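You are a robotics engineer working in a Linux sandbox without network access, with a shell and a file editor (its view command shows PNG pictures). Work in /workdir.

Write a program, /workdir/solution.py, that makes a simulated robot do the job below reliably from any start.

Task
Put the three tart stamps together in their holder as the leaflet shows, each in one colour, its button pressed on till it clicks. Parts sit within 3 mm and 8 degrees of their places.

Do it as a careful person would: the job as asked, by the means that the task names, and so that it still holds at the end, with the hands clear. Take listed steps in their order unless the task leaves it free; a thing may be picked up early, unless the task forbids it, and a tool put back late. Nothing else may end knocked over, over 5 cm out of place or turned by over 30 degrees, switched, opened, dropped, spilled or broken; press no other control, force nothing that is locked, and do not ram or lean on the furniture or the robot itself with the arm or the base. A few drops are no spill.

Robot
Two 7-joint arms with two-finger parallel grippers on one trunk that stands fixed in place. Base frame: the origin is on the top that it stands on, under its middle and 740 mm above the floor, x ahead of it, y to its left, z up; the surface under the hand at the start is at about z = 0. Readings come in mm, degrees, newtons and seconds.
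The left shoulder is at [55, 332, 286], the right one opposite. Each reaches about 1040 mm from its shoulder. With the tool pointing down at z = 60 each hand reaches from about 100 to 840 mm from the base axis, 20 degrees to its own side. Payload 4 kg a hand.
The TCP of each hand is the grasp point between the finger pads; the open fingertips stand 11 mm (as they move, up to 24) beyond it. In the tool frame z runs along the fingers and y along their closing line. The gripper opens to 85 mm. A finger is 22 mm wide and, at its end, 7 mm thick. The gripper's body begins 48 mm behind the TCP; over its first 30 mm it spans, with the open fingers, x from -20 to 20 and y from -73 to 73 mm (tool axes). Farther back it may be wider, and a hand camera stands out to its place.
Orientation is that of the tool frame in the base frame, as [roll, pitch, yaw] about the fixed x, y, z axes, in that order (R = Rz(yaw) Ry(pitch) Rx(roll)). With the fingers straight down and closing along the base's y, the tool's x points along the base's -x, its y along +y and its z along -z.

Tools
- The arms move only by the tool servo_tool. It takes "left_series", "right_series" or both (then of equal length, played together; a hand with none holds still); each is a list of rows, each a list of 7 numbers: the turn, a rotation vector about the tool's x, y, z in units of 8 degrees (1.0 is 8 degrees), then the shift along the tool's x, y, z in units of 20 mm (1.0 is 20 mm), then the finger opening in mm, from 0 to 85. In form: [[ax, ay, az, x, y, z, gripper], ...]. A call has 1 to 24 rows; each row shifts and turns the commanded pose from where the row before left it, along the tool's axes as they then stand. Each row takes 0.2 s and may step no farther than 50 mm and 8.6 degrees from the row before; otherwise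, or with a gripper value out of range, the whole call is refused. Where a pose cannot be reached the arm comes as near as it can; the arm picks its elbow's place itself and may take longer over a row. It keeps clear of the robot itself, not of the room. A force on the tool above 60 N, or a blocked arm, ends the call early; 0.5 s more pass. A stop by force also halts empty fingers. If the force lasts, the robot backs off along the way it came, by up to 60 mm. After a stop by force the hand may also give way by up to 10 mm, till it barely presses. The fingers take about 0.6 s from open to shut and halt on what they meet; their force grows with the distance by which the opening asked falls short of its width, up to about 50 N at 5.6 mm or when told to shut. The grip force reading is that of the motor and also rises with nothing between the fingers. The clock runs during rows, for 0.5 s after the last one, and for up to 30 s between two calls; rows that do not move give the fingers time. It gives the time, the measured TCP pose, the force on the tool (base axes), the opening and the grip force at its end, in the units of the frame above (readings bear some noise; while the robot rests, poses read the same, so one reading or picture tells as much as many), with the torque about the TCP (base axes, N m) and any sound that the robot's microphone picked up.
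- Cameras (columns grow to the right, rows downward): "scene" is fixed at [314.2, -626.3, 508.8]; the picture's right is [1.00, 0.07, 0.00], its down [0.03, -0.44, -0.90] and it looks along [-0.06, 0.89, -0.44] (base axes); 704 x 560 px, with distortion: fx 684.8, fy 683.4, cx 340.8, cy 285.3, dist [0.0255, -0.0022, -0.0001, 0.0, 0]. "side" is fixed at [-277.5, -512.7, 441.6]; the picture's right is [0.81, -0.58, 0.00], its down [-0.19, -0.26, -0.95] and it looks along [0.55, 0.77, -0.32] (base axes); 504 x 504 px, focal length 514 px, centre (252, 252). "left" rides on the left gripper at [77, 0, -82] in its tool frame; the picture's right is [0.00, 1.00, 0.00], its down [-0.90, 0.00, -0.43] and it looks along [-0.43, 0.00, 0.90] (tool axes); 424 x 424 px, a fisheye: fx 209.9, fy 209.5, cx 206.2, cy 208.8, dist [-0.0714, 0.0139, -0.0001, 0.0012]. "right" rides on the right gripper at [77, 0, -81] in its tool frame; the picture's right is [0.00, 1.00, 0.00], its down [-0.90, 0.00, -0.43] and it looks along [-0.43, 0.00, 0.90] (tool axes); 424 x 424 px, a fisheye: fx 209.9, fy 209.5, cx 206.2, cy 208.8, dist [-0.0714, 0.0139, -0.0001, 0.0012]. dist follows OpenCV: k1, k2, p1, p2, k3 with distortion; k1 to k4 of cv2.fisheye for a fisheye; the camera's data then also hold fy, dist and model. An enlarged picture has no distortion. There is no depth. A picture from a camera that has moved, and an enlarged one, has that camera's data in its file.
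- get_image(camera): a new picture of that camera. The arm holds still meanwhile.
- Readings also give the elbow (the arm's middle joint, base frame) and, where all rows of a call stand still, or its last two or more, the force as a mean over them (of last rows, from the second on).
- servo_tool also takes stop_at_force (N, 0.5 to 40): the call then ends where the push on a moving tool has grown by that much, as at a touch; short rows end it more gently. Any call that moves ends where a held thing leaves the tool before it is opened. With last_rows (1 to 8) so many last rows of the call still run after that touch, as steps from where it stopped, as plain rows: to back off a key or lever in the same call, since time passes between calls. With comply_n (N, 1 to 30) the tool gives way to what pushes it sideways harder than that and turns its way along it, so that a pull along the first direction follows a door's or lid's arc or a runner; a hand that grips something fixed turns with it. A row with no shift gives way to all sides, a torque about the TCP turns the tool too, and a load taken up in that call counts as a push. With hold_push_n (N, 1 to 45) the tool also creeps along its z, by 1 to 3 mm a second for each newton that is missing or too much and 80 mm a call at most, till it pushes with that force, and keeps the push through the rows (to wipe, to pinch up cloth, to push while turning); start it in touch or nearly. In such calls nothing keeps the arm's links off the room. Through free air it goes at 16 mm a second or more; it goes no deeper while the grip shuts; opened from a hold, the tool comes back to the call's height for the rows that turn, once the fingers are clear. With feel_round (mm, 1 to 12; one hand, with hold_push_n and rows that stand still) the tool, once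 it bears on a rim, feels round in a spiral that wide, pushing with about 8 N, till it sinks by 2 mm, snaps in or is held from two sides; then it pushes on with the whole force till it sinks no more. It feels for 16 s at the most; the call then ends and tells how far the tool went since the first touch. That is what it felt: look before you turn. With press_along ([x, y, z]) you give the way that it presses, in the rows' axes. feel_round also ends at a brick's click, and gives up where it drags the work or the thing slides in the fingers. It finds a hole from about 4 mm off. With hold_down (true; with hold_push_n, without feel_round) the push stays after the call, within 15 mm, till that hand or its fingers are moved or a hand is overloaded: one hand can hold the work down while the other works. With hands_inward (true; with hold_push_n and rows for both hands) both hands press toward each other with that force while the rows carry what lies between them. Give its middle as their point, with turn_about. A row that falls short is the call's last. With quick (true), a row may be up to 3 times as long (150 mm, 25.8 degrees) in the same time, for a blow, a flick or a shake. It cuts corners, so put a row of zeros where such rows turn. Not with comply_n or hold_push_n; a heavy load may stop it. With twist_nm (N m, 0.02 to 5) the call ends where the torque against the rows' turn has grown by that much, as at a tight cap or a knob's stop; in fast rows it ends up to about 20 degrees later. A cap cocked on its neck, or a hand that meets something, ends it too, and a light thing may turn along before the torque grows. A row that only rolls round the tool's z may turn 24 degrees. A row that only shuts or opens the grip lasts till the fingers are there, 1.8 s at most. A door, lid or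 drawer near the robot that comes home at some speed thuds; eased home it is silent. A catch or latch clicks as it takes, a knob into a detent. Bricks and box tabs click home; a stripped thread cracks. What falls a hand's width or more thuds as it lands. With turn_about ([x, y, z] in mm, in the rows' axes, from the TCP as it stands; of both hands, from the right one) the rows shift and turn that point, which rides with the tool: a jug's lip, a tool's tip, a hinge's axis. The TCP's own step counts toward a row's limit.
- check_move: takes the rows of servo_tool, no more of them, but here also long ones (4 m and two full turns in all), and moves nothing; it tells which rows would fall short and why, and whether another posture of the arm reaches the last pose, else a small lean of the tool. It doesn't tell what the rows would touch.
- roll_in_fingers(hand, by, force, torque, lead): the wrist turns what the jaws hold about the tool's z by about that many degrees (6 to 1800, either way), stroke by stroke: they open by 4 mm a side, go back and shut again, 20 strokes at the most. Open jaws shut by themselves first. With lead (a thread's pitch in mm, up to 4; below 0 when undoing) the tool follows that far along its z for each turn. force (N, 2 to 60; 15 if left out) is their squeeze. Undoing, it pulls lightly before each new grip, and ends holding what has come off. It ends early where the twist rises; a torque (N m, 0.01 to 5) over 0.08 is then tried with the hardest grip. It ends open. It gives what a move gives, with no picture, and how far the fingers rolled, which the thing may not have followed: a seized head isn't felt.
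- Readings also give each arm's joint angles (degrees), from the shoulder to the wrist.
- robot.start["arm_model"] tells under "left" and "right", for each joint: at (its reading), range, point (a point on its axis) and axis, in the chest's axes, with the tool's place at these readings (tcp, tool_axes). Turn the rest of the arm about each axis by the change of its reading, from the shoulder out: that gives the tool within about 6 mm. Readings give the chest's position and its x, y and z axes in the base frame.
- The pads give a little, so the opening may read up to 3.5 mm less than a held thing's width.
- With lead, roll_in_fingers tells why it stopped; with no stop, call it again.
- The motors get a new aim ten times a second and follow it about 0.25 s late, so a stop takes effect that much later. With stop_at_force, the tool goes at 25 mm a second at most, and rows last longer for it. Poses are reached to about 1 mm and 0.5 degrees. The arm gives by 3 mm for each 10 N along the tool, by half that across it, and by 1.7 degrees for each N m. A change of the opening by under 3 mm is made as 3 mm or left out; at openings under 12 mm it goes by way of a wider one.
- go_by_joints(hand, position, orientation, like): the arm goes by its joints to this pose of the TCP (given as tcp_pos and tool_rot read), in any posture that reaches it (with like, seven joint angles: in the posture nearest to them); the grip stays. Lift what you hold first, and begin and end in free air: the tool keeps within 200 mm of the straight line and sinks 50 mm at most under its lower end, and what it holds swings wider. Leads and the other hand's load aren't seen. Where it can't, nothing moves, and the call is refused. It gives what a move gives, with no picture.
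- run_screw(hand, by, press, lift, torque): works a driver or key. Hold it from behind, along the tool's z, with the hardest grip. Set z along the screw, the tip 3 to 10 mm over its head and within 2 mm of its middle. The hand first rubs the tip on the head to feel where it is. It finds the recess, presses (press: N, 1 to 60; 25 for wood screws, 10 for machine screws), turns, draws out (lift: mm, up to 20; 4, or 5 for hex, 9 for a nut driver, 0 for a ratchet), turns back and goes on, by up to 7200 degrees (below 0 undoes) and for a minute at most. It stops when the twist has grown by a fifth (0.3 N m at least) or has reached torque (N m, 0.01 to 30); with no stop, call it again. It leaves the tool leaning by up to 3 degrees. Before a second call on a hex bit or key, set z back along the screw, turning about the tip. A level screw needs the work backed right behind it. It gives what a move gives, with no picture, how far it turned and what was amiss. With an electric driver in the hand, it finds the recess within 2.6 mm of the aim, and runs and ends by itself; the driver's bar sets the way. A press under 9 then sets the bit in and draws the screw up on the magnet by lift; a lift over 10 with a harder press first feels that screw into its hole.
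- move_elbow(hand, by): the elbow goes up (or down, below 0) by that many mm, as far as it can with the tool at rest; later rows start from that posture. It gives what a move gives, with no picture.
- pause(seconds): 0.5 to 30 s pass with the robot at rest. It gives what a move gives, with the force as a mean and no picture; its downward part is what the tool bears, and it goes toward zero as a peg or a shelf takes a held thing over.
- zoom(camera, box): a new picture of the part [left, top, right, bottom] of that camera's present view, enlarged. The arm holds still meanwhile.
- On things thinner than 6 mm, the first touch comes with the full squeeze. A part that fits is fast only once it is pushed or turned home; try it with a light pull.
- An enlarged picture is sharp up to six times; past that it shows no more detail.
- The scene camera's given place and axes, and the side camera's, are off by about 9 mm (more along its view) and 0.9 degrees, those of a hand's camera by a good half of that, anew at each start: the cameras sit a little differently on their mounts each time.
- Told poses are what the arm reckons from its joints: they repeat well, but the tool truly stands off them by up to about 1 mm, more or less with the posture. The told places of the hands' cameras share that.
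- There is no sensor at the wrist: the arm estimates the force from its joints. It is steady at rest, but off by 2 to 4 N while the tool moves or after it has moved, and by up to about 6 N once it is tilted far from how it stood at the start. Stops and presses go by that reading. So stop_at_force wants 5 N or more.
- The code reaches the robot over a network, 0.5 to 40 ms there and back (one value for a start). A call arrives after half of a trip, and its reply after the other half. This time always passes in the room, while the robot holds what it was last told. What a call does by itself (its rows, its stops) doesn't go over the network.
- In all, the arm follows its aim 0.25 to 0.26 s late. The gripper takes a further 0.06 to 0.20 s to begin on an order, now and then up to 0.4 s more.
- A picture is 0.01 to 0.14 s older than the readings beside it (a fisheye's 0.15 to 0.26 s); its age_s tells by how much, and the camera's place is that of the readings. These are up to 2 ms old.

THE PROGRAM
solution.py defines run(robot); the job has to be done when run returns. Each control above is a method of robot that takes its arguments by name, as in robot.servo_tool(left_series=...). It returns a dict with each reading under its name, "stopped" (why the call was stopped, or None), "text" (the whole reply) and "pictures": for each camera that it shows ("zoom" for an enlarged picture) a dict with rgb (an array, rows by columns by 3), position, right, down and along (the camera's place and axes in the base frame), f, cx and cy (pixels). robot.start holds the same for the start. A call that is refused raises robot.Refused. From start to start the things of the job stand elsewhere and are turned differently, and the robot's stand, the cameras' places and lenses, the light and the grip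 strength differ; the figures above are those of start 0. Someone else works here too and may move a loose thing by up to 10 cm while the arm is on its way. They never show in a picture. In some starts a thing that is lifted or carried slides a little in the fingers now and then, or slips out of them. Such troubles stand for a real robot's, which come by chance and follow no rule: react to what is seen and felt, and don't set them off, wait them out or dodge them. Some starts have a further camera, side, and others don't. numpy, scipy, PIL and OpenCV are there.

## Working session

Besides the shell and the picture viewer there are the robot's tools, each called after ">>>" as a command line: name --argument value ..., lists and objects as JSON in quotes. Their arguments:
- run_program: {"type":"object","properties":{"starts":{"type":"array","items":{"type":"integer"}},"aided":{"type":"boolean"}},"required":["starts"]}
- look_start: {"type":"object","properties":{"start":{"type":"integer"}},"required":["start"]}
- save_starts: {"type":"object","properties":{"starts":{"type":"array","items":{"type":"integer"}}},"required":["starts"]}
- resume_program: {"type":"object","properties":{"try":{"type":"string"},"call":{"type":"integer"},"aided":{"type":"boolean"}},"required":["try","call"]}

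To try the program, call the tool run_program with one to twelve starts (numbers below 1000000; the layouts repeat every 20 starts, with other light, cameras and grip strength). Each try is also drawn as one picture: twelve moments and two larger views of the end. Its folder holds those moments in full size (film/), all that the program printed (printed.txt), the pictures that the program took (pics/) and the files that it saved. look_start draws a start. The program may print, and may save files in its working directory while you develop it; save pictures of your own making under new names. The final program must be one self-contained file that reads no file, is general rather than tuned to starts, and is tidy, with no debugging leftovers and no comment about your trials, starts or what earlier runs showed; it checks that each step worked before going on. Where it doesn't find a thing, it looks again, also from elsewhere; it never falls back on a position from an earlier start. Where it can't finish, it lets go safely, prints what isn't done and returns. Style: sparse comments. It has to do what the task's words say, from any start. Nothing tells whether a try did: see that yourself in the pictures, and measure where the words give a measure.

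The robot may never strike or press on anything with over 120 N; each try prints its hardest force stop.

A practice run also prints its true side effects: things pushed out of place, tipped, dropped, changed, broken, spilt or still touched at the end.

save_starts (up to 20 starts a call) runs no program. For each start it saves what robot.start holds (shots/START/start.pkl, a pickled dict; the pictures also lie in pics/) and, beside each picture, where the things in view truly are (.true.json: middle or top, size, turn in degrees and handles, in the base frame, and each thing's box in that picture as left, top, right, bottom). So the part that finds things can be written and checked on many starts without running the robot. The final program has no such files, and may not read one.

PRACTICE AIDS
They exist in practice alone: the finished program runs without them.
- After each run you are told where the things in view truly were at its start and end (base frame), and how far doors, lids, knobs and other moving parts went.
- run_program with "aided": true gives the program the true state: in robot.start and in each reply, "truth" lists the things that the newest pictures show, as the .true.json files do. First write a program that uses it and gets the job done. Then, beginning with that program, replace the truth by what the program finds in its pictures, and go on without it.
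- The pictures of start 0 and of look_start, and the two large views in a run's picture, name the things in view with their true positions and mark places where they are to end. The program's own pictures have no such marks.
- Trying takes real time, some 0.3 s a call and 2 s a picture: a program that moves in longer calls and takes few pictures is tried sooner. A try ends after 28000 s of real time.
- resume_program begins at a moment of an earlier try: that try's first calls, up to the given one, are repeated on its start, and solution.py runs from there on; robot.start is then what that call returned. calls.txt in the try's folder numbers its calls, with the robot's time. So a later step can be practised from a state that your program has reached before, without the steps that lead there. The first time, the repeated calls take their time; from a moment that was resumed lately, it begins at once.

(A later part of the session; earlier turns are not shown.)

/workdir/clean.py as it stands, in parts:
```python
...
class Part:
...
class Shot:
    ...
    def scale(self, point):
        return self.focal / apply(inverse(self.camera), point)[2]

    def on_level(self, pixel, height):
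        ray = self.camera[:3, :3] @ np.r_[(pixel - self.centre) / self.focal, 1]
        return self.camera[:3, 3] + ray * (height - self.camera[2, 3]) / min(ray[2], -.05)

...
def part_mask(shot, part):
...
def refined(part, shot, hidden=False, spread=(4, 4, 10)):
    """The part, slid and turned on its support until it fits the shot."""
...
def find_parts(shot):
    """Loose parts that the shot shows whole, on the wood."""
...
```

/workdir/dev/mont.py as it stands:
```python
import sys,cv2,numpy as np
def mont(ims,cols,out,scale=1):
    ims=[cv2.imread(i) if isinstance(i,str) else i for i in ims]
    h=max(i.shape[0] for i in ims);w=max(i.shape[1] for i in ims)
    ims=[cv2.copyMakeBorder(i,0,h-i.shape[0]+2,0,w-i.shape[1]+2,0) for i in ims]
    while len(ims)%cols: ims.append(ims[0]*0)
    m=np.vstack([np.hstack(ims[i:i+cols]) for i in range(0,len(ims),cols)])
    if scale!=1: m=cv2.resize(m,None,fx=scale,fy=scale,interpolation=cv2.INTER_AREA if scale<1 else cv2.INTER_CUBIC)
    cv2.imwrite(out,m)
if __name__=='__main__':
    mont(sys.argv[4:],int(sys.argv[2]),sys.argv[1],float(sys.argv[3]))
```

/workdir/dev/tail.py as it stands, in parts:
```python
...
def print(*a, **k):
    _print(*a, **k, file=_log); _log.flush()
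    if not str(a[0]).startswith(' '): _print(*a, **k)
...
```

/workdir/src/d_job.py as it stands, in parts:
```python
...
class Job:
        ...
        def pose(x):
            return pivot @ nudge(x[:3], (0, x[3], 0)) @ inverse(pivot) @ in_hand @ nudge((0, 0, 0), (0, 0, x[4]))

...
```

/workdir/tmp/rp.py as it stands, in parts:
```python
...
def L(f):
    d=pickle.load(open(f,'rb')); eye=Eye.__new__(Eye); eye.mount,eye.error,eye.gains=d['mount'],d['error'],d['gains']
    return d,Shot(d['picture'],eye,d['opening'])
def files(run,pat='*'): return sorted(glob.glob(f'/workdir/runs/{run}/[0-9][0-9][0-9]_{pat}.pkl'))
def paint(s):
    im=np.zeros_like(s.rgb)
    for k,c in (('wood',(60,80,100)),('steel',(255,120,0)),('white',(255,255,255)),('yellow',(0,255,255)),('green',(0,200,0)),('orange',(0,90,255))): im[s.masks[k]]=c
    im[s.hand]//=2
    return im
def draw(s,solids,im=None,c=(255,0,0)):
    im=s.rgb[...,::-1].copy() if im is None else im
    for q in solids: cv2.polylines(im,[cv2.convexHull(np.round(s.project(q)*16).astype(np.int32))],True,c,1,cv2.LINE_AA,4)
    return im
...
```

```bash
cd /workdir && cat dev/tail.py tmp/rp.py tmp/t1.py; ls runs | tail -40
```

```text
# ---- development tail ----
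import pickle, sys, time as _time
np.set_printoptions(precision=2, suppress=True, linewidth=170)
_log = open('log.txt', 'w')
_print = print
def print(*a, **k):
    _print(*a, **k, file=_log); _log.flush()
    if not str(a[0]).startswith(' '): _print(*a, **k)
_count = [0]; _calls = [0]; _truth = {}
def _wrap(cls, name, after):
    old = getattr(cls, name)
    def new(self, *a, **k):
        out = old(self, *a, **k); after(self, out, *a, **k); return out
    setattr(cls, name, new)
class _Robot:
    def __init__(s, r): s._r = r; s.start = r.start; s.Refused = r.Refused; s.last = r.start
    def __getattr__(s, n):
        def call(**k):
            _calls[0] += 1
            out = getattr(s._r, n)(**k); s.last = out
            if n == 'check_move':
                if 'fall short' in out['text']: print('      check:', out['text'][:170].replace('\n', ' '))
            elif n != 'zoom':
                extra = [l for l in out['text'].split('\n') if not l.startswith(('left_', 'right_', 'chest', 'time', 'right joints', 'left joints', 'hardest', 'stops so', 'truth'))]
                if extra and 'as much as was asked' not in str(extra): print('      !! call', _calls[0], out.get('time'), str(extra)[:260])
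                if out['right_elbow'][2] < 380: print('      !! low elbow', out['right_elbow'], out['right_joint angles'])
            job = _JOB[0]
            if job is None or 'right_tcp_pos' not in out: return out
            T = frame(out['right_tcp_pos'], rot('xyz', out['right_tool_rot']))
            for t in out.get('truth') or []:
                if 'stamp' not in t['name'] or 'leaflet' in t['name']: continue
                c = np.array(t['centre']); rel = apply(inverse(T), c)
                if job.held and job.held[0].kind in t['name'] and np.linalg.norm(rel) < 45 and ('spring' in t['name'] or job.held[0].colour in t['name']):
                    v = np.r_[rel - Part(job.held[0].kind, job.held[0].colour, job.held[1]).middle, t['tilt'] / 2]
                    if np.abs(v - _truth.get('held', 0)).max() > 1.7:
                        print('      ** in hand off by', v[:3].round(1), 'tilt', t['tilt'], 'call', _calls[0], 'tcp', T[:3, 3].round(), 'w', out['right_width']); _truth['held'] = v
                    continue
                old = _truth.setdefault(t['name'], [])
                v = np.r_[c, t['tilt'] / 2]
                if not any(np.abs(v - o).max() < 2.5 for o in old):
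                    if len(old) >= (3 if 'spring' in t['name'] else 1): print('      truth', t['name'], t['centre'], t['yaw'], t['tilt'], 'call', _calls[0], 'tcp', T[:3, 3].round())
                    old.append(v)
            if not job.held: _truth['held'] = 0
            return out
        return call
def _shot(arm, shot, points):
    who = sys._getframe(2).f_code.co_name; job = _JOB[0]
    name = '%03d_%s' % (_count[0], who); _count[0] += 1
    P = lambda p: (p.kind, p.colour, p.pose)
    d = dict(picture=shot.picture, opening=shot.opening, mount=arm.eye.mount, error=arm.eye.error, gains=arm.eye.gains, holder=job.holder, call=_calls[0],
             loose=[P(p) for p in job.loose], stamps={c: [P(p) for p in s] for c, s in job.stamps.items()}, held=job.held and (P(job.held[0]), job.held[1]), truth=arm.robot.last.get('truth'))
    pickle.dump(d, open(name + '.pkl', 'wb'))
_wrap(Arm, 'shoot', _shot)
_JOB = [None]
_wrap(Job, '__init__', lambda job, out, robot: _JOB.__setitem__(0, job))
_wrap(Job, 'take_stock', lambda job, out, shots: print('  stock', [(str(p), p.pose[:2, 3].round().tolist(), round(float(p.score), 2)) for p in job.loose], len(job.clutter)))
_wrap(Job, 'get_bearings', lambda job, out: print('  holder', job.holder[:2, 3], round(azimuth(job.holder[:3, 0]), 2), 'eye', job.arm.eye.error[:3, 3], Rotation.from_matrix(job.arm.eye.error[:3, :3]).as_rotvec(degrees=True)))
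_wrap(Job, 'plan', lambda job, out, part, seat: print(f'  == {part} call {_calls[0]} shot {_count[0]} at', part.pose[:2, 3], 'heading %.0f -> %.0f lean %.0f -> %.0f' % (heading_of(out[0]), heading_of(out[1]), lean_of(out[0]), lean_of(out[1]))))
_wrap(Job, 'inspect', lambda job, out, part: print('    inspect', out and '%s %.1f %.2f' % (out.pose[:2, 3], azimuth(out.pose[:3, 0]), out.score)))
_wrap(Arm, 'settle', lambda arm, out, goal, point, **k: print('    settle', apply(arm.pose, point) - apply(goal, point), 'call', _calls[0]))
_run = run
def run(robot):
    t = _time.time()
    _run(_Robot(robot))
    print('real s', round(_time.time() - t), 'calls', _calls[0], 'shots', _count[0])
import sys,glob,pickle,time,os; sys.path.insert(0,'/workdir/dev')
exec(''.join(open('/workdir/src/'+f).read() for f in sorted(os.listdir('/workdir/src'))))
from mont import mont
np.set_printoptions(precision=2,suppress=True,linewidth=170)
LENS=pickle.load(open('/workdir/shots/0/start.pkl','rb'))
def L(f):
    d=pickle.load(open(f,'rb')); eye=Eye.__new__(Eye); eye.mount,eye.error,eye.gains=d['mount'],d['error'],d['gains']
    return d,Shot(d['picture'],eye,d['opening'])
def files(run,pat='*'): return sorted(glob.glob(f'/workdir/runs/{run}/[0-9][0-9][0-9]_{pat}.pkl'))
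def paint(s):
    im=np.zeros_like(s.rgb)
    for k,c in (('wood',(60,80,100)),('steel',(255,120,0)),('white',(255,255,255)),('yellow',(0,255,255)),('green',(0,200,0)),('orange',(0,90,255))): im[s.masks[k]]=c
    im[s.hand]//=2
    return im
def draw(s,solids,im=None,c=(255,0,0)):
    im=s.rgb[...,::-1].copy() if im is None else im
    for q in solids: cv2.polylines(im,[cv2.convexHull(np.round(s.project(q)*16).astype(np.int32))],True,c,1,cv2.LINE_AA,4)
    return im
def label(im,t): cv2.putText(im,t,(4,16),0,.55,(0,0,0),3); cv2.putText(im,t,(4,16),0,.55,(255,255,255),1); return im
def sheet(run,lo,hi,cols=6,scale=.7,out='/workdir/tmp/a.png'):
    ims=[]
    for f in files(run):
        if lo<=int(os.path.basename(f)[:3])<hi:
            d,s=L(f); ims.append(label(s.rgb[...,::-1].copy(),os.path.basename(f)[:-4]))
    mont(ims,cols,out,scale)
if __name__=='__main__': sheet(sys.argv[1],int(sys.argv[2]),int(sys.argv[3]),*[eval(a) for a in sys.argv[4:]])
import sys,glob,pickle,time; sys.path.insert(0,'dev')
exec(open('src/a_geometry.py').read()+open('src/b_vision.py').read())
from mont import mont
np.set_printoptions(precision=1,suppress=True,linewidth=170)
def load(D,pat='[ABCD]?'):
    V=[pickle.load(open(f,'rb')) for f in sorted(glob.glob(D+f'/{pat}.pkl'))]
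    eye=Eye(V[0],V[0]['tool']); S=[Shot(v,eye,v['width']) for v in V]; return eye,S
def paint(s):
    im=np.zeros_like(s.rgb)
    for k,c in (('wood',(60,80,100)),('steel',(255,120,0)),('white',(255,255,255)),('yellow',(0,255,255)),('green',(0,200,0)),('orange',(0,90,255))): im[s.masks[k]]=c
    im[s.hand]//=2
    return im
if __name__=='__main__':
  ims=[]
  for st in [22,24,27,29,30,35,36,37,38,39]:
    D=f'runs/010_start{st}'; eye,S=load(D); T=pickle.load(open(D+'/truth.pkl','rb'))
    t0=time.time(); eye.balance(S); H=find_holder(S); t1=time.time()
    P=[p for s in S for p in find_parts(s)]
    print(st,'holder',H[:2,3],round(azimuth(H[:3,0])),'%.1f %.1f s'%(t1-t0,time.time()-t1),end=' | ')
    used=set()
    for t in T:
        w=t['name'].split()
        if w[-1] not in KINDS: continue
        m=[p for p in P if p.kind==w[-1] and p.colour in(w[0],'steel') and np.linalg.norm(p.pose[:2,3]-t['centre'][:2])<15]; used|={id(p) for p in m}
        print(w[0][0]+w[-1][:2],len(m),'%.2f'%max([p.score for p in m]+[0]),end=', ')
    print('\n     false:',[(str(p),p.pose[:2,3].round().tolist(),round(float(p.score),2)) for p in P if id(p) not in used])
    if st in(22,24,37,36): ims+=[paint(s) for s in S]
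  mont(ims,8,'tmp/a.png',.55)
002_start0
003_start0
004_start0
005_start0
006_start0
007_start0
008_start0
009_start20
009_start33
010_start22
010_start24
010_start27
010_start29
010_start30
010_start35
010_start36
010_start37
010_start38
010_start39
011_start41
012_start41
012_start42
012_start43
```

```bash
cd /workdir && cat runs/012_start42/log.txt | cut -c1-220 | head -120; ls runs/012_start42 | head -100 | tr '\n' ' '
```

```text
  stock [('steel spring', [366.0, 204.0], 0.81), ('steel spring', [271.0, -21.0], 0.86), ('steel spring', [443.0, 201.0], 0.88), ('green button', [451.0, 252.0], 0.95), ('yellow plunger', [283.0, 380.0], 0.96), ('yellow 
  holder [300.4  139.46] -0.02 eye [ 1.4   0.12 -5.15] [0.17 0.84 0.38]
  == yellow plunger call 25 shot 13 at [283.25 379.83] heading 90 -> 89 lean 20 -> 20
    inspect [283.06 378.63] -0.3 1.00
    settle [0.16 0.11 0.68] call 31
    hold [ 0.1  -0.41 -0.31 -0.58 -0.73] 0.93
    sight [-0.15  0.37 -0.  ] 1.0
    settle [ 1.01 -0.3   0.39] call 42
    touch False 0.2 [0.63 0.5 ] [-2.1 -0.2  2.8]
      ** in hand off by [ 0.2  0.4 -1.7] tilt 0 call 44 tcp [300. 208.  67.] w 20.5
      truth yellow stamp plunger [301.0, 212.0, 46.0] 108.0 0 call 45 tcp [300. 207. 132.]
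    sight [0.24 0.53 0.6 ] 0.94
  == green plunger call 50 shot 17 at [352.66 338.49] heading 30 -> 14 lean 20 -> 20
    inspect [352.26 336.77] 15.0 1.00
    settle [ 0.37  0.39 -0.34] call 59
    hold [ 0.82 -0.28 -0.57 -0.44 -0.11] 1.0
    sight [ 0.13 -0.02  0.06] 1.0
    settle [ 0.17 -0.01 -0.8 ] call 67
    touch True 1.8 [-0.33  0.49] [ 0.   0.  -1.7]
      ** in hand off by [-0.9 -0.3  2.1] tilt 0 call 69 tcp [296. 139.  70.] w 21.1
      truth green stamp plunger [300.0, 140.0, 46.0] -180.0 0 call 70 tcp [297. 138. 131.]
    sight [ 0.29  0.45 -0.06] 1.0
  == orange plunger call 75 shot 21 at [180.07 144.03] heading 15 -> 39 lean 0 -> 0
    inspect [179.91 142.63] 37.3 1.00
    settle [-0.23  0.19  0.  ] call 83
    hold [ 0.7  -0.2  -0.27 -1.01 -0.22] 0.73
    sight [-0.08 -0.02  0.09] 1.0
    settle [-0.04  0.04 -0.4 ] call 93
    touch False 0.1 [-0.56  0.1 ] [ 0.7 -1.8  5.4]
      truth orange stamp plunger [300.0, 68.0, 46.0] 30.0 0 call 96 tcp [300.  67. 128.]
    sight [-0.88  0.16  0.22] 1.0
  == yellow shell call 112 shot 25 at [504.29 -65.54] heading 90 -> 91 lean 10 -> 10
    inspect [502.76 -67.12] -0.6 1.00
    settle [ 0.24  0.06 -0.61] call 119
    hold [ 0.33 -0.16 -0.02 -1.43  0.5 ] 0.96
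    sight [ 0.26  0.75 -0.31] 0.63
    settle [-0.3  -0.38  0.9 ] call 130
    touch False 0.1 [0.1  0.62] [-0.1 -1.7  3.7]
      truth yellow stamp shell [300.0, 213.0, 33.0] -140.0 0 call 134 tcp [300. 210. 127.]
    sight [0.12 1.18 0.32] 1.0
  == green shell call 139 shot 29 at [345.12 -38.65] heading 30 -> 90 lean 0 -> 0
    inspect [342.35 -41.33] 30.4 0.71
    settle [-0.19  0.15 -0.3 ] call 145
      ** in hand off by [ 3.3 -0.1  0.2] tilt 0 call 148 tcp [341. -41. 133.] w 43.1
    hold [ 2.32 -0.27  0.34  0.39 -0.36] 1.0
    sight [0.16 0.25 0.61] 0.65
    settle [ 0.1   0.21 -0.2 ] call 154
    touch True 29.2 [ 0.5  -0.24] [ 0.1  0.7 -0.1]
      ** in hand off by [ 0.6 -1.  29.2] tilt 0 call 156 tcp [301. 139.  74.] w 56.1
      truth green stamp shell [300.0, 140.0, 33.0] -180.0 0 call 157 tcp [301. 140. 124.]
    sight [-0.93  0.46  0.1 ] 0.9
  == orange shell call 162 shot 33 at [129.02  64.82] heading 65 -> 90 lean 0 -> 0
    inspect [128.65  63.57] 35.0 0.96
    settle [-0.29  0.05  0.1 ] call 171
    hold [-0.06 -0.22  0.5   0.03 -0.05] 0.93
    sight [-0.82 -0.49  0.07] 0.73
    settle [ 0.03  0.25 -0.1 ] call 180
    touch False 0.1 [0.88 0.35] [-0.9 -0.5  4.6]
      truth orange stamp shell [300.0, 68.0, 33.0] -30.0 0 call 184 tcp [300.  67. 125.]
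    sight [-0.15 -0.08 -0.07] 0.66
  == steel spring call 189 shot 37 at [443.07 201.29] heading 45 -> 44 lean 20 -> 20
    inspect None
  == steel spring call 195 shot 39 at [443.41 200.72] heading 45 -> 45 lean 20 -> 20
    inspect None
  == steel spring call 201 shot 41 at [443.61 200.86] heading 45 -> 44 lean 20 -> 20
    inspect None
  == steel spring call 207 shot 43 at [443.58 200.87] heading 45 -> 44 lean 20 -> 20
    inspect None
  == steel spring call 213 shot 45 at [443.56 200.87] heading 45 -> 45 lean 20 -> 20
    inspect None
  == steel spring call 219 shot 47 at [443.59 200.9 ] heading 45 -> 45 lean 20 -> 20
    inspect None
  == steel spring call 225 shot 49 at [270.6  -20.89] heading 120 -> 121 lean -10 -> -10
    inspect [269.75 -21.38] 3.2 0.57
    settle [ 0.05 -0.1  -0.05] call 233
    sight [0.36 1.02 0.41] 0.91
    settle [0.02 0.01 0.6 ] call 242
    touch False -0.1 [0.72 0.21] [ 0.5 -1.8  3.9]
      truth stamp spring [301.0, 212.0, 61.0] -174.0 0 call 246 tcp [299. 215. 129.]
    sight [ 0.42  0.83 -0.06] 0.87
  == steel spring call 251 shot 53 at [443.63 200.85] heading 45 -> 24 lean 20 -> 20
    inspect None
  == steel spring call 257 shot 55 at [443.64 200.76] heading 45 -> 26 lean 20 -> 20
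    inspect None
  == steel spring call 263 shot 57 at [443.71 200.83] heading 45 -> 25 lean 20 -> 20
    inspect None
  == steel spring call 269 shot 59 at [443.62 200.81] heading 45 -> 27 lean 20 -> 20
    inspect None
  == steel spring call 275 shot 61 at [443.61 200.93] heading 45 -> 26 lean 20 -> 20
    inspect None
  == steel spring call 281 shot 63 at [443.65 200.81] heading 45 -> 26 lean 20 -> 20
    inspect None
  == steel spring call 287 shot 65 at [443.55 200.91] heading 45 -> 25 lean 20 -> 20
    inspect None
  == steel spring call 293 shot 67 at [443.66 200.85] heading 45 -> 26 lean 20 -> 20
    inspect None
Not done: the green spring is not in place
real s 287 calls 300 shots 69
000_look_round.pkl 001_look_round.pkl 002_look_round.pkl 003_look_round.pkl 004_look_round.pkl 005_look_round.pkl 006_look_round.pkl 007_look_round.pkl 008_get_bearings.pkl 009_get_bearings.pkl 010_get_bearings.pkl 011_get_bearings.pkl 012_get_bearings.pkl 013_inspect.pkl 014_check_hold.pkl 015_sight.pkl 016_sight.pkl 017_inspect.pkl 018_check_hold.pkl 019_sight.pkl 020_sight.pkl 021_inspect.pkl 022_check_hold.pkl 023_sight.pkl 024_sight.pkl 025_inspect.pkl 026_check_hold.pkl 027_sight.pkl 028_sight.pkl 029_inspect.pkl 030_check_hold.pkl 031_sight.pkl 032_sight.pkl 033_inspect.pkl 034_check_hold.pkl 035_sight.pkl 036_sight.pkl 037_inspect.pkl 038_inspect.pkl 039_inspect.pkl 040_inspect.pkl 041_inspect.pkl 042_inspect.pkl 043_inspect.pkl 044_inspect.pkl 045_inspect.pkl 046_inspect.pkl 047_inspect.pkl 048_inspect.pkl 049_inspect.pkl 050_check_hold.pkl 051_sight.pkl 052_sight.pkl 053_inspect.pkl 054_inspect.pkl 055_inspect.pkl 056_inspect.pkl 057_inspect.pkl 058_inspect.pkl 059_inspect.pkl 060_inspect.pkl 061_inspect.pkl 062_inspect.pkl 063_inspect.pkl 064_inspect.pkl 065_inspect.pkl 066_inspect.pkl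 067_inspect.pkl 068_inspect.pkl calls.txt film film.png log.txt pics printed.txt solution.py 
```

```bash
cd /workdir && python3 tmp/rp.py 012_start42 41 65 6 .6
```

```text
(no output)
```

```bash
cd /workdir && python3 tmp/rp.py 012_start42 29 53 6 .6
```

```text
(no output)
```

View /workdir/tmp/a.png

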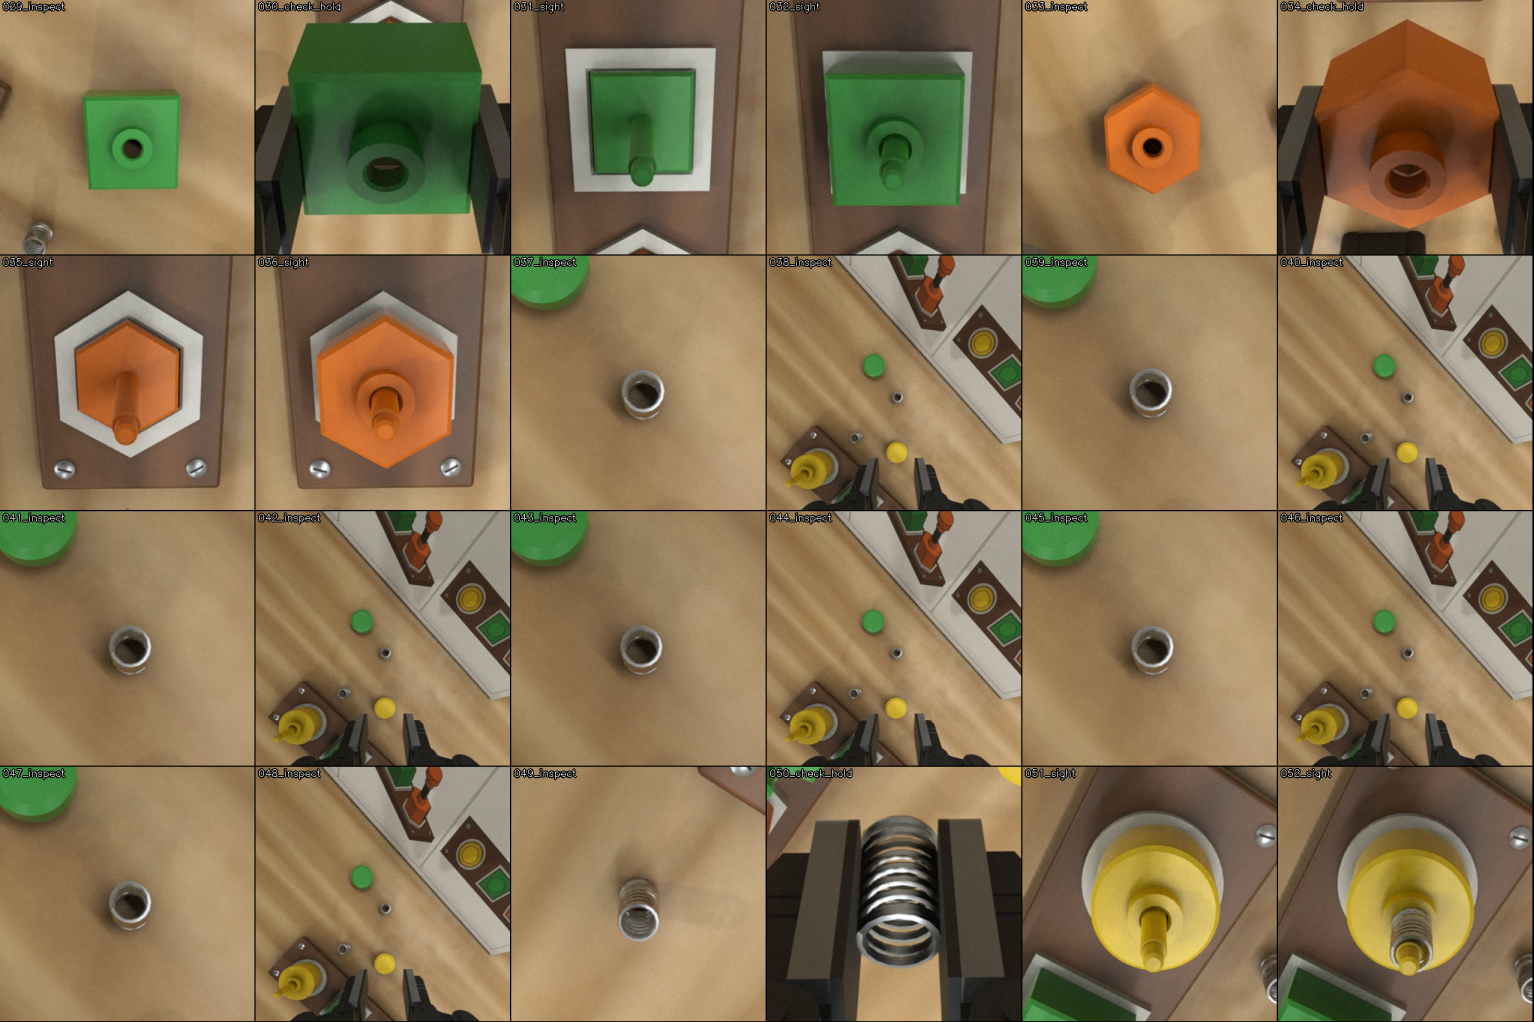

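```bash
cd /workdir && cat > tmp/t3.py <<'EOF'
from rp import *
ims=[]
for run in ('012_start41','012_start42','012_start43'):
    last=None
    for f in files(run,'inspect'):
        d,s=L(f)
        if s.focal<1000: continue
        c=s.on_level(s.size/2,11)
        T=[t for t in d['truth'] or [] if 'spring' in t['name']]
        P=[Part(*p) for p in d['loose'] if p[0]=='spring' and np.linalg.norm(p[2][:2,3]-c[:2])<15]
        if not P or (last is not None and np.linalg.norm(c-last)<5): continue
        last=c
        fp=[p for p in find_parts(s) if p.kind=='spring']
        r=refined(fp[0] if fp else P[0],s)
        print(run,f[-15:],s.focal,s.scale(c),[(p.pose[:2,3],round(p.score,2)) for p in fp],r.pose[:2,3],r.score,[t['centre'] for t in T])
        crop=lambda im: cv2.resize(im[132:292,132:292],None,fx=3,fy=3,interpolation=cv2.INTER_NEAREST)
        ims+=[crop(s.rgb[...,::-1]),crop(paint(s)),crop(draw(s,r.placed,np.dstack([part_mask(s,r)*120]*3).astype(np.uint8),(0,0,255)))]
mont(ims,3,'/workdir/tmp/a.png',.8)
EOF
cd tmp && python3 t3.py
```

```text
012_start41 037_inspect.pkl 1357.2 5.314145948408513 [] [484.43  32.02] 0.42 [[266.0, 370.0, 11.0], [485.0, 32.0, 11.0], [138.0, 104.0, 11.0]]
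012_start41 059_inspect.pkl 1018.5 5.2467904615584855 [] [138.79 103.47] 0.38666666666666666 [[266.0, 370.0, 11.0], [485.0, 32.0, 11.0], [138.0, 104.0, 11.0]]
012_start41 061_inspect.pkl 1345.8 5.258930313538638 [] [484.25  32.09] 0.41333333333333333 [[266.0, 370.0, 11.0], [485.0, 32.0, 11.0], [138.0, 104.0, 11.0]]
012_start42 037_inspect.pkl 1192.9 5.2957713313618875 [(array([442.65, 199.98]), np.float64(0.73))] [442.65 199.97] 0.5447761194029851 [[365.0, 204.0, 11.0], [443.0, 201.0, 11.0], [270.0, -22.0, 11.0]]
012_start42 049_inspect.pkl 1045.0 5.2651556191312645 [] [269.75 -21.38] 0.5733333333333334 [[365.0, 204.0, 11.0], [443.0, 201.0, 11.0], [270.0, -22.0, 11.0]]
012_start42 053_inspect.pkl 1175.4 5.246482587695087 [(array([442.87, 200.4 ]), np.float64(0.73))] [442.87 200.39] 0.5413533834586466 [[365.0, 204.0, 11.0], [443.0, 201.0, 11.0], [301.0, 212.0, 61.0]]
012_start43 047_inspect.pkl 1005.6 5.1303105281762855 [(array([383.2 , 229.64]), np.float64(0.86))] [383.2  229.64] 1.0 [[345.0, 64.0, 11.0], [383.0, 230.0, 11.0], [212.0, 28.0, 11.0]]
```

View /workdir/tmp/a.png

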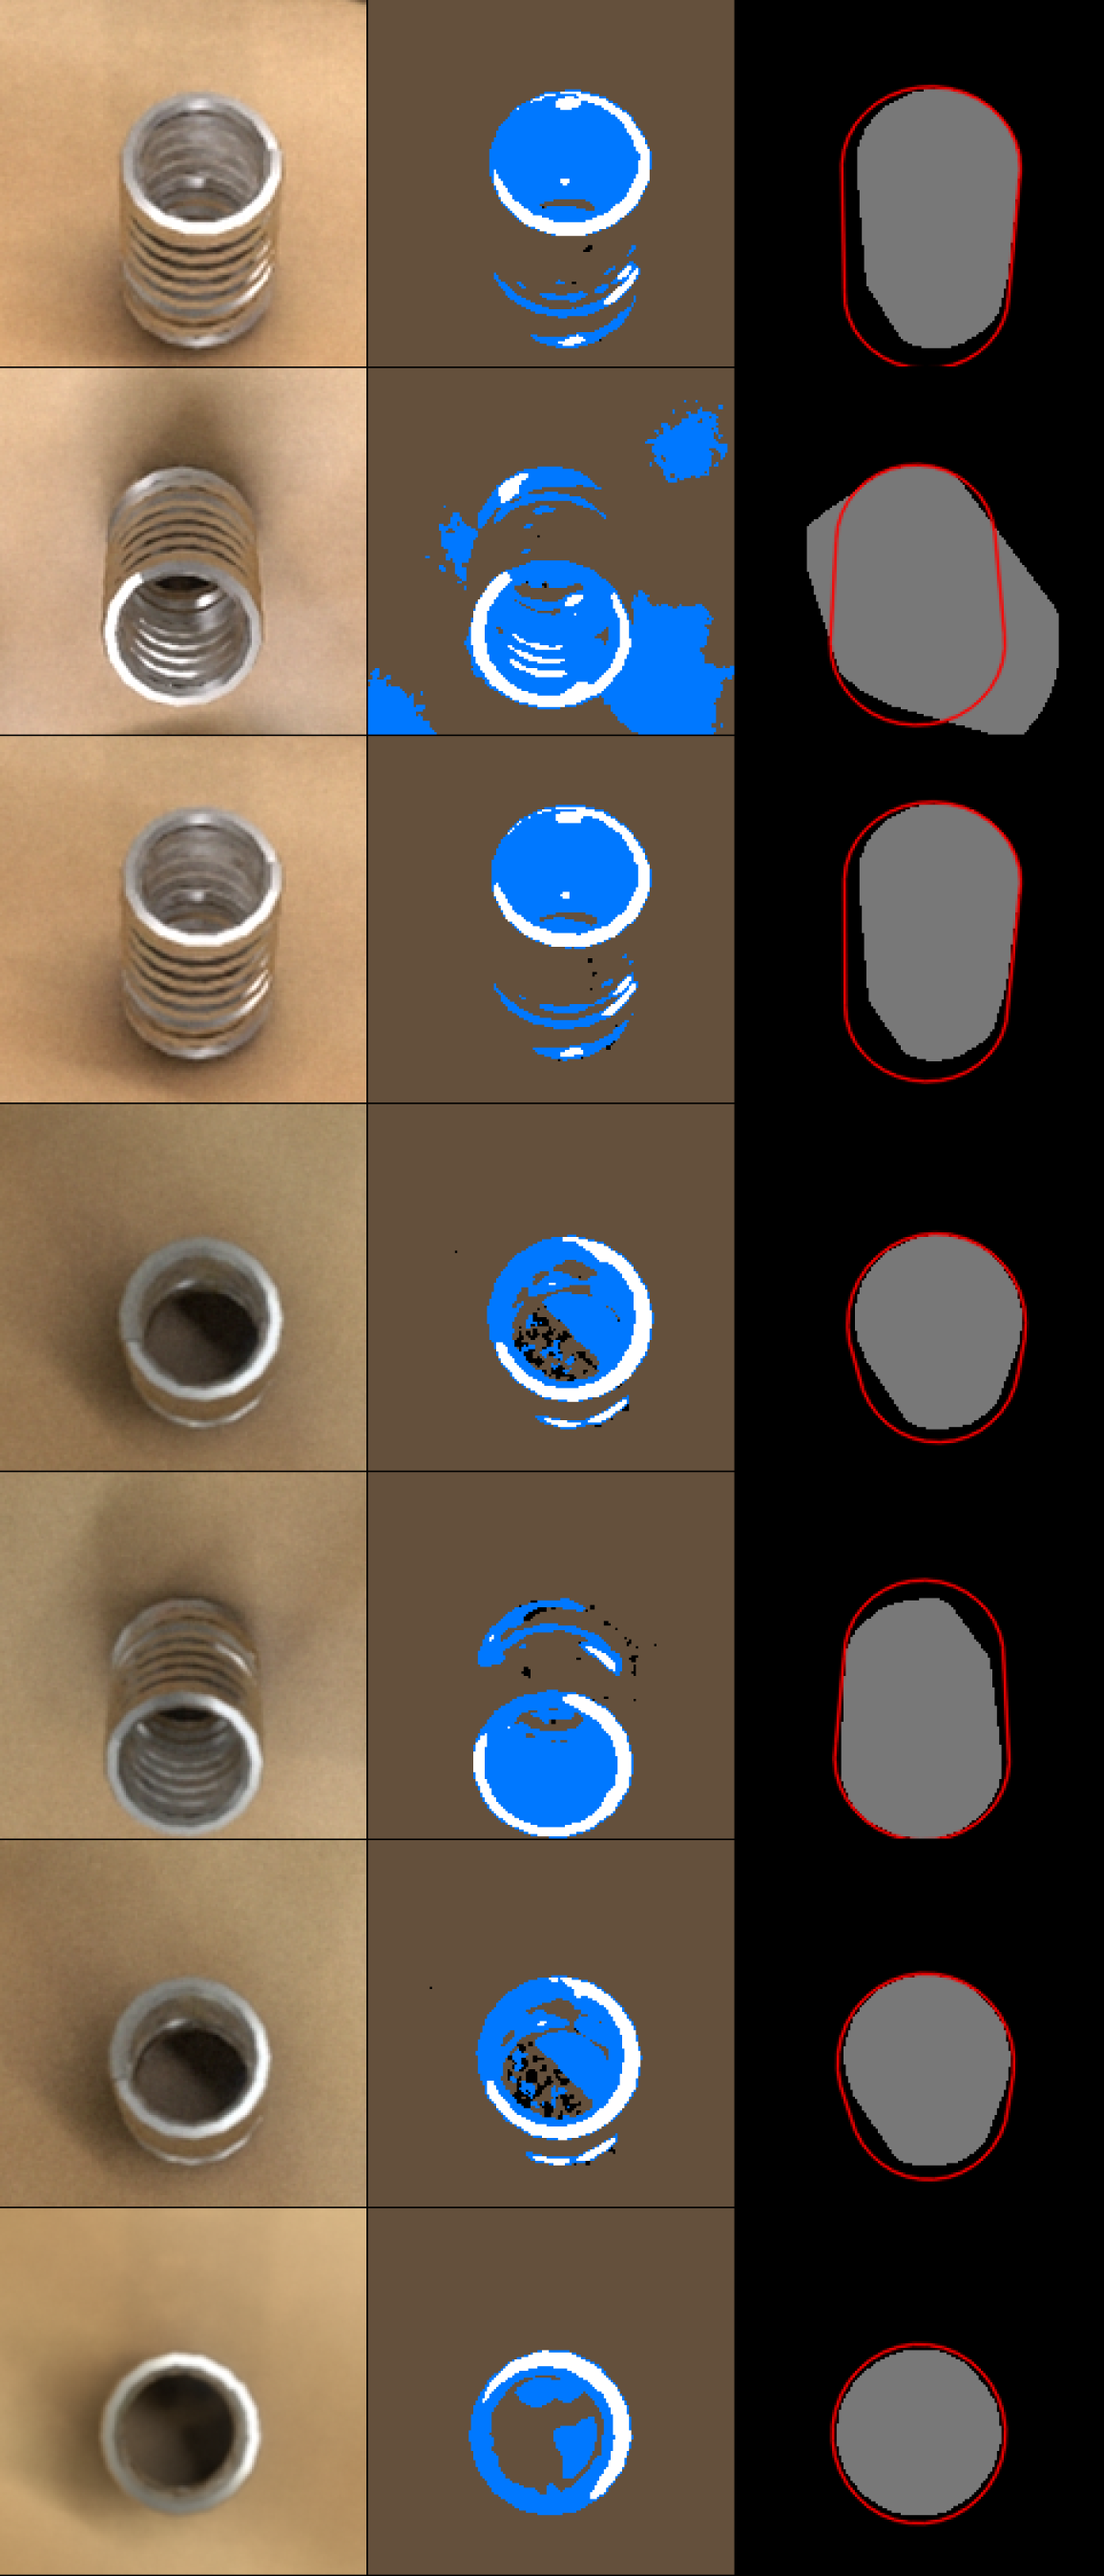

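```bash
cd /workdir && cat > tmp/t4.py <<'EOF'
from rp import *
ims=[]
for run in ('012_start41','012_start42','012_start43'):
    for f in files(run,'inspect'):
        d,s=L(f)
        if s.focal<700: continue
        c=s.on_level(s.size/2,17)
        P=[Part(*p) for p in d['loose'] if p[0]=='shell' and np.linalg.norm(p[2][:2,3]-c[:2])<15]
        if not P: continue
        T=[t for t in d['truth'] or [] if str(P[0]).replace(' ',' stamp ') in t['name']]
        fp=[p for p in find_parts(s) if p.kind=='shell']
        r=refined(fp[0] if fp else P[0],s)
        print(run,f[-15:],round(s.scale(c),1),[(p.pose[:2,3],round(p.score,2)) for p in fp],r.pose[:2,3],round(r.score,2),[t['centre'] for t in T])
        crop=lambda im: cv2.resize(im[92:332,92:332],None,fx=2,fy=2,interpolation=cv2.INTER_NEAREST)
        if r.score<.85: ims+=[crop(draw(s,r.placed)),crop(draw(s,r.placed,paint(s)))]
mont(ims,4,'/workdir/tmp/a.png',.8)
EOF
cd tmp && python3 t4.py
```

```text
012_start41 025_inspect.pkl 3.6 [(array([461.49, -37.09]), np.float64(0.94))] [461.49 -37.1 ] 0.69 [[461.0, -37.0, 17.0]]
012_start42 025_inspect.pkl 3.5 [(array([502.76, -67.12]), np.float64(0.98))] [502.76 -67.12] 1.0 [[503.0, -67.0, 17.0]]
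```

View /workdir/tmp/a.png

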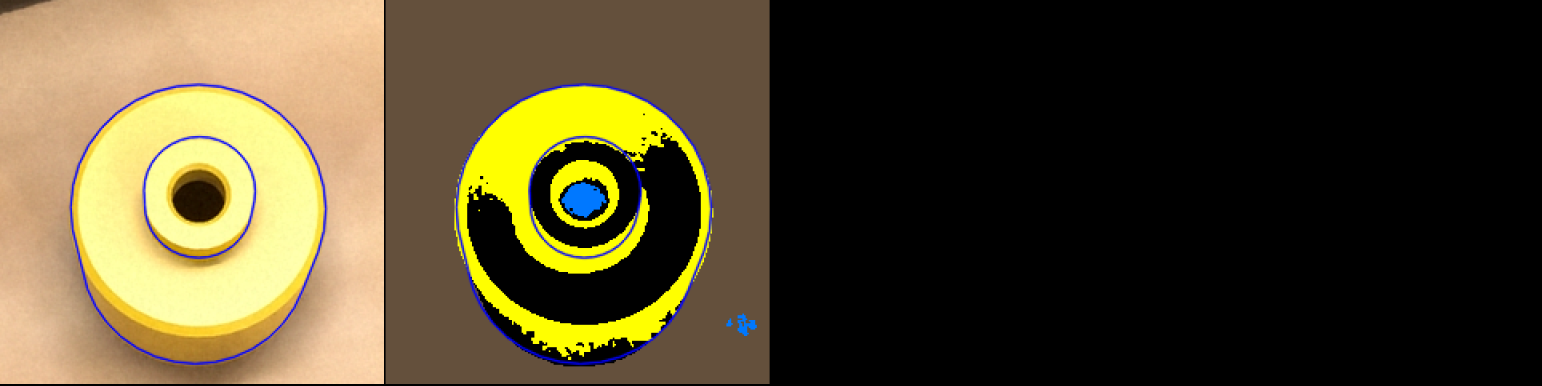

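```bash
cd /workdir/tmp && sed -i 's/if s.focal<700: continue/if s.focal<450: continue/' t4.py && python3 t4.py
```

```text
012_start41 025_inspect.pkl 3.6 [(array([461.49, -37.09]), np.float64(0.94))] [461.49 -37.1 ] 0.69 [[461.0, -37.0, 17.0]]
012_start41 029_inspect.pkl 3.5 [(array([422.89, 101.39]), np.float64(1.0))] [422.89 101.39] 1.0 [[423.0, 101.0, 17.0]]
012_start41 033_inspect.pkl 3.5 [(array([375.61, -30.95]), np.float64(0.95))] [375.61 -30.96] 0.83 [[376.0, -31.0, 17.0]]
012_start42 025_inspect.pkl 3.5 [(array([502.76, -67.12]), np.float64(0.98))] [502.76 -67.12] 1.0 [[503.0, -67.0, 17.0]]
012_start42 029_inspect.pkl 3.5 [(array([343.24, -40.81]), np.float64(0.94))] [342.35 -41.33] 0.71 [[345.0, -40.0, 17.0]]
012_start42 033_inspect.pkl 3.5 [(array([128.65,  63.57]), np.float64(0.99))] [128.65  63.57] 0.96 [[129.0, 64.0, 17.0]]
012_start43 025_inspect.pkl 3.4 [(array([197.49,  95.49]), np.float64(0.97))] [197.49  95.49] 0.73 [[197.0, 95.0, 17.0]]
012_start43 029_inspect.pkl 3.4 [(array([408.49,  61.5 ]), np.float64(0.97))] [408.47  61.51] 0.65 [[409.0, 61.0, 17.0]]
012_start43 033_inspect.pkl 3.5 [(array([ 173.66, -112.63]), np.float64(0.96))] [ 173.66 -112.63] 0.81 [[173.0, -113.0, 17.0]]
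```

View /workdir/tmp/a.png

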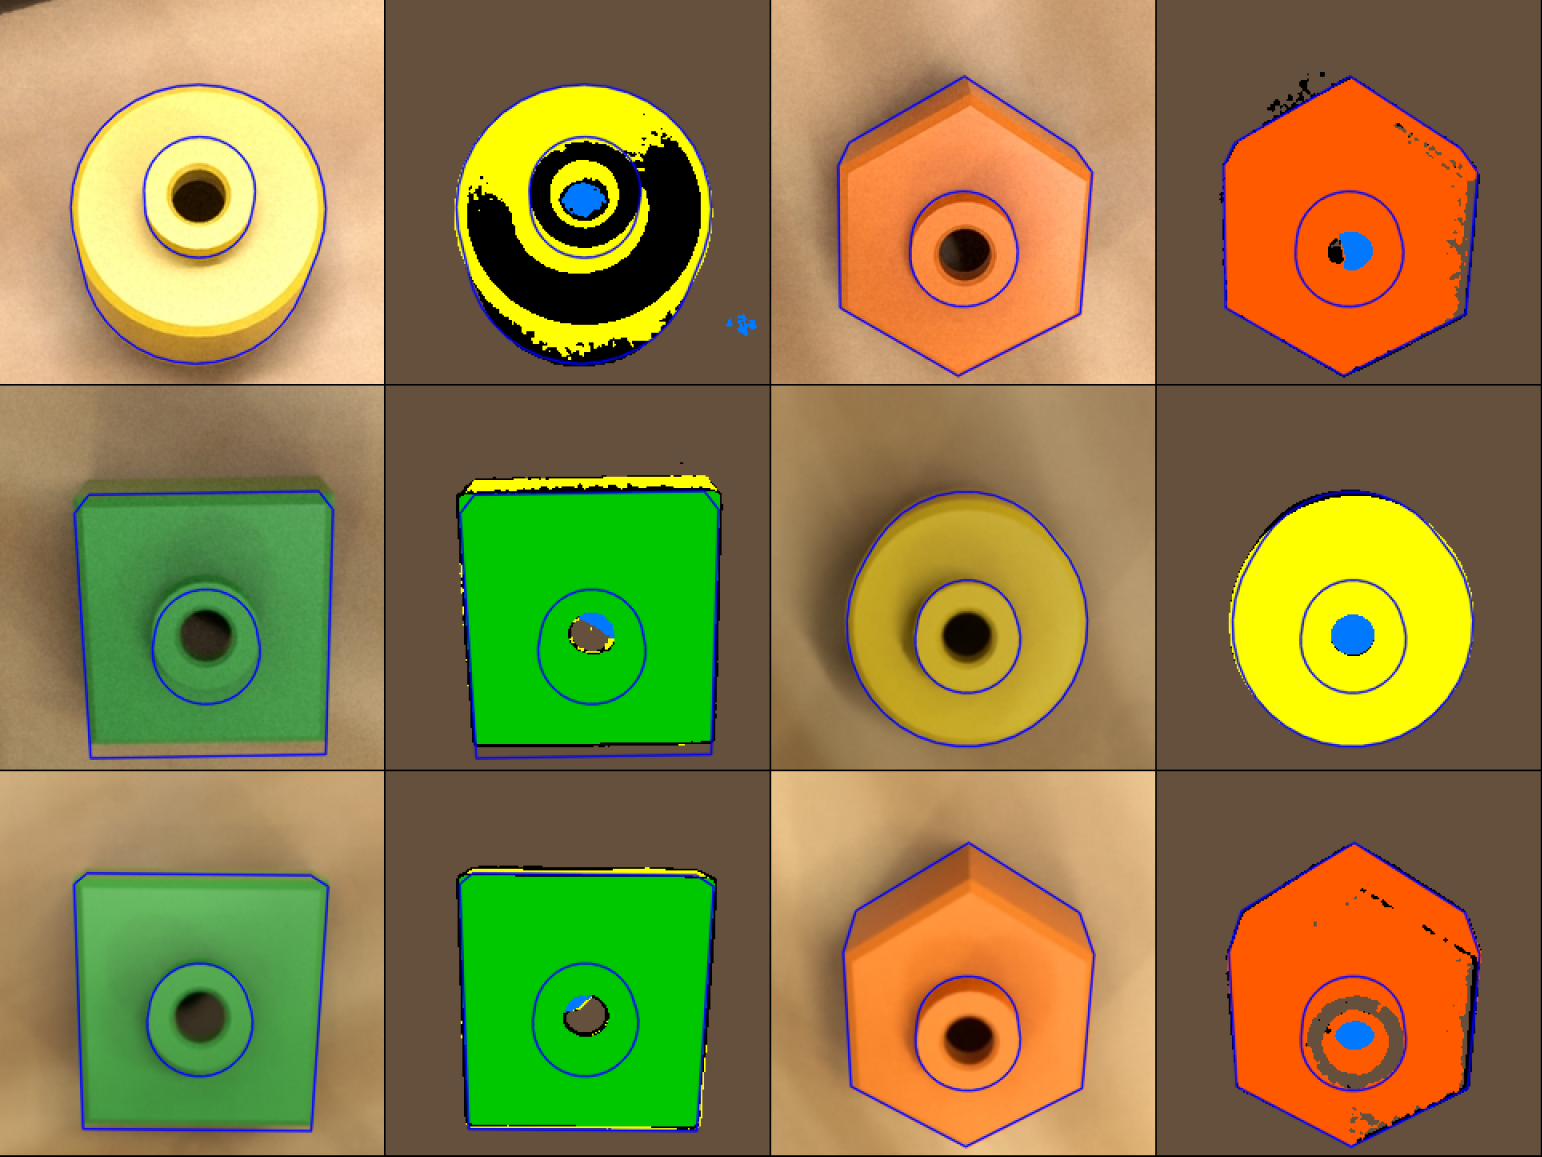

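```bash
cd /workdir && for s in 41 43; do echo "#### $s"; grep -n "spring\|check:\|!!" runs/012_start$s/log.txt | cut -c1-330 | grep -v "inspect None" | head -40; done
```

```text
#### 41
1:  stock [('steel spring', [266.0, 371.0], 0.7), ('steel spring', [138.0, 105.0], 0.73), ('steel spring', [349.0, -256.0], 0.74), ('steel spring', [487.0, 33.0], 0.74), ('green button', [424.0, 191.0], 0.92), ('green shell', [425.0, 104.0], 0.95), ('orange shell', [376.0, -29.0], 0.96), ('yellow button', [177.0, 97.0], 0.96), (
61:  == steel spring call 187 shot 37 at [486.8   33.29] heading 15 -> 96 lean 40 -> 40
63:yellow spring: the steel spring cannot be reached
64:  stock [('steel spring', [267.0, 371.0], 0.68), ('steel spring', [138.0, 105.0], 0.71), ('steel spring', [348.0, -256.0], 0.73), ('steel spring', [487.0, 33.0], 0.75), ('green button', [425.0, 191.0], 0.92), ('orange button', [332.0, 416.0], 0.97), ('yellow button', [176.0, 95.0], 0.97)] 12626
65:  == steel spring call 210 shot 47 at [487.18  32.77] heading 15 -> 94 lean 40 -> 40
67:yellow spring: the steel spring cannot be reached
68:  stock [('steel spring', [266.0, 371.0], 0.72), ('steel spring', [486.0, 33.0], 0.73), ('steel spring', [139.0, 104.0], 0.75), ('yellow button', [177.0, 95.0], 0.97), ('orange button', [333.0, 415.0], 0.97), ('green button', [425.0, 190.0], 0.98)] 12823
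69:  == steel spring call 234 shot 59 at [139.33 103.95] heading 165 -> 145 lean -10 -> -10
71:  == steel spring call 242 shot 61 at [485.75  33.27] heading 15 -> 95 lean 40 -> 40
73:Not done: the yellow spring is not in place
#### 43
1:  stock [('steel spring', [383.0, 229.0], 0.77), ('steel spring', [213.0, 28.0], 0.82), ('steel spring', [345.0, 64.0], 0.83), ('orange plunger', [379.0, 362.0], 0.95), ('yellow button', [454.0, -108.0], 0.95), ('green plunger', [397.0, 151.0], 0.96), ('yellow plunger', [155.0, 232.0], 0.96), ('orange button', [435.0, -23.0], 
3:      check: right hand would fall short: row 1 (row 1: the arm would meet the robot's body; short by 8.0 mm and 1.0 degrees; another posture of the arm reaches the last pose)
62:yellow spring: the steel spring cannot be reached
63:  stock [('steel spring', [344.0, 65.0], 0.78), ('steel spring', [384.0, 229.0], 0.79), ('steel spring', [213.0, 28.0], 0.82), ('yellow button', [454.0, -109.0], 0.94), ('green button', [235.0, 233.0], 0.96), ('orange button', [434.0, -22.0], 0.98)] 12085
64:  == steel spring call 194 shot 45 at [212.54  27.83] heading 15 -> 15 lean -10 -> -10
66:  == steel spring call 200 shot 47 at [383.83 228.74] heading 30 -> 29 lean 10 -> 10
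68:      truth stamp spring [455.0, 230.0, 11.0] -21.0 0 call 205 tcp [380. 229.  34.]
70:yellow spring: the grip on the steel spring reads 0.0 mm
71:  stock [('steel spring', [456.0, 230.0], 0.68), ('steel spring', [213.0, 28.0], 0.76), ('steel spring', [346.0, 62.0], 0.83), ('green button', [235.0, 232.0], 0.95), ('yellow button', [454.0, -109.0], 0.96), ('orange button', [434.0, -23.0], 0.97)] 13177
72:yellow spring: the steel spring cannot be reached
73:  stock [('steel spring', [457.0, 228.0], 0.78), ('steel spring', [345.0, 65.0], 0.78), ('steel spring', [212.0, 28.0], 0.83), ('yellow button', [454.0, -108.0], 0.95), ('green button', [235.0, 232.0], 0.97), ('orange button', [435.0, -23.0], 0.97)] 12069
74:Not done: the yellow spring is not in place
```

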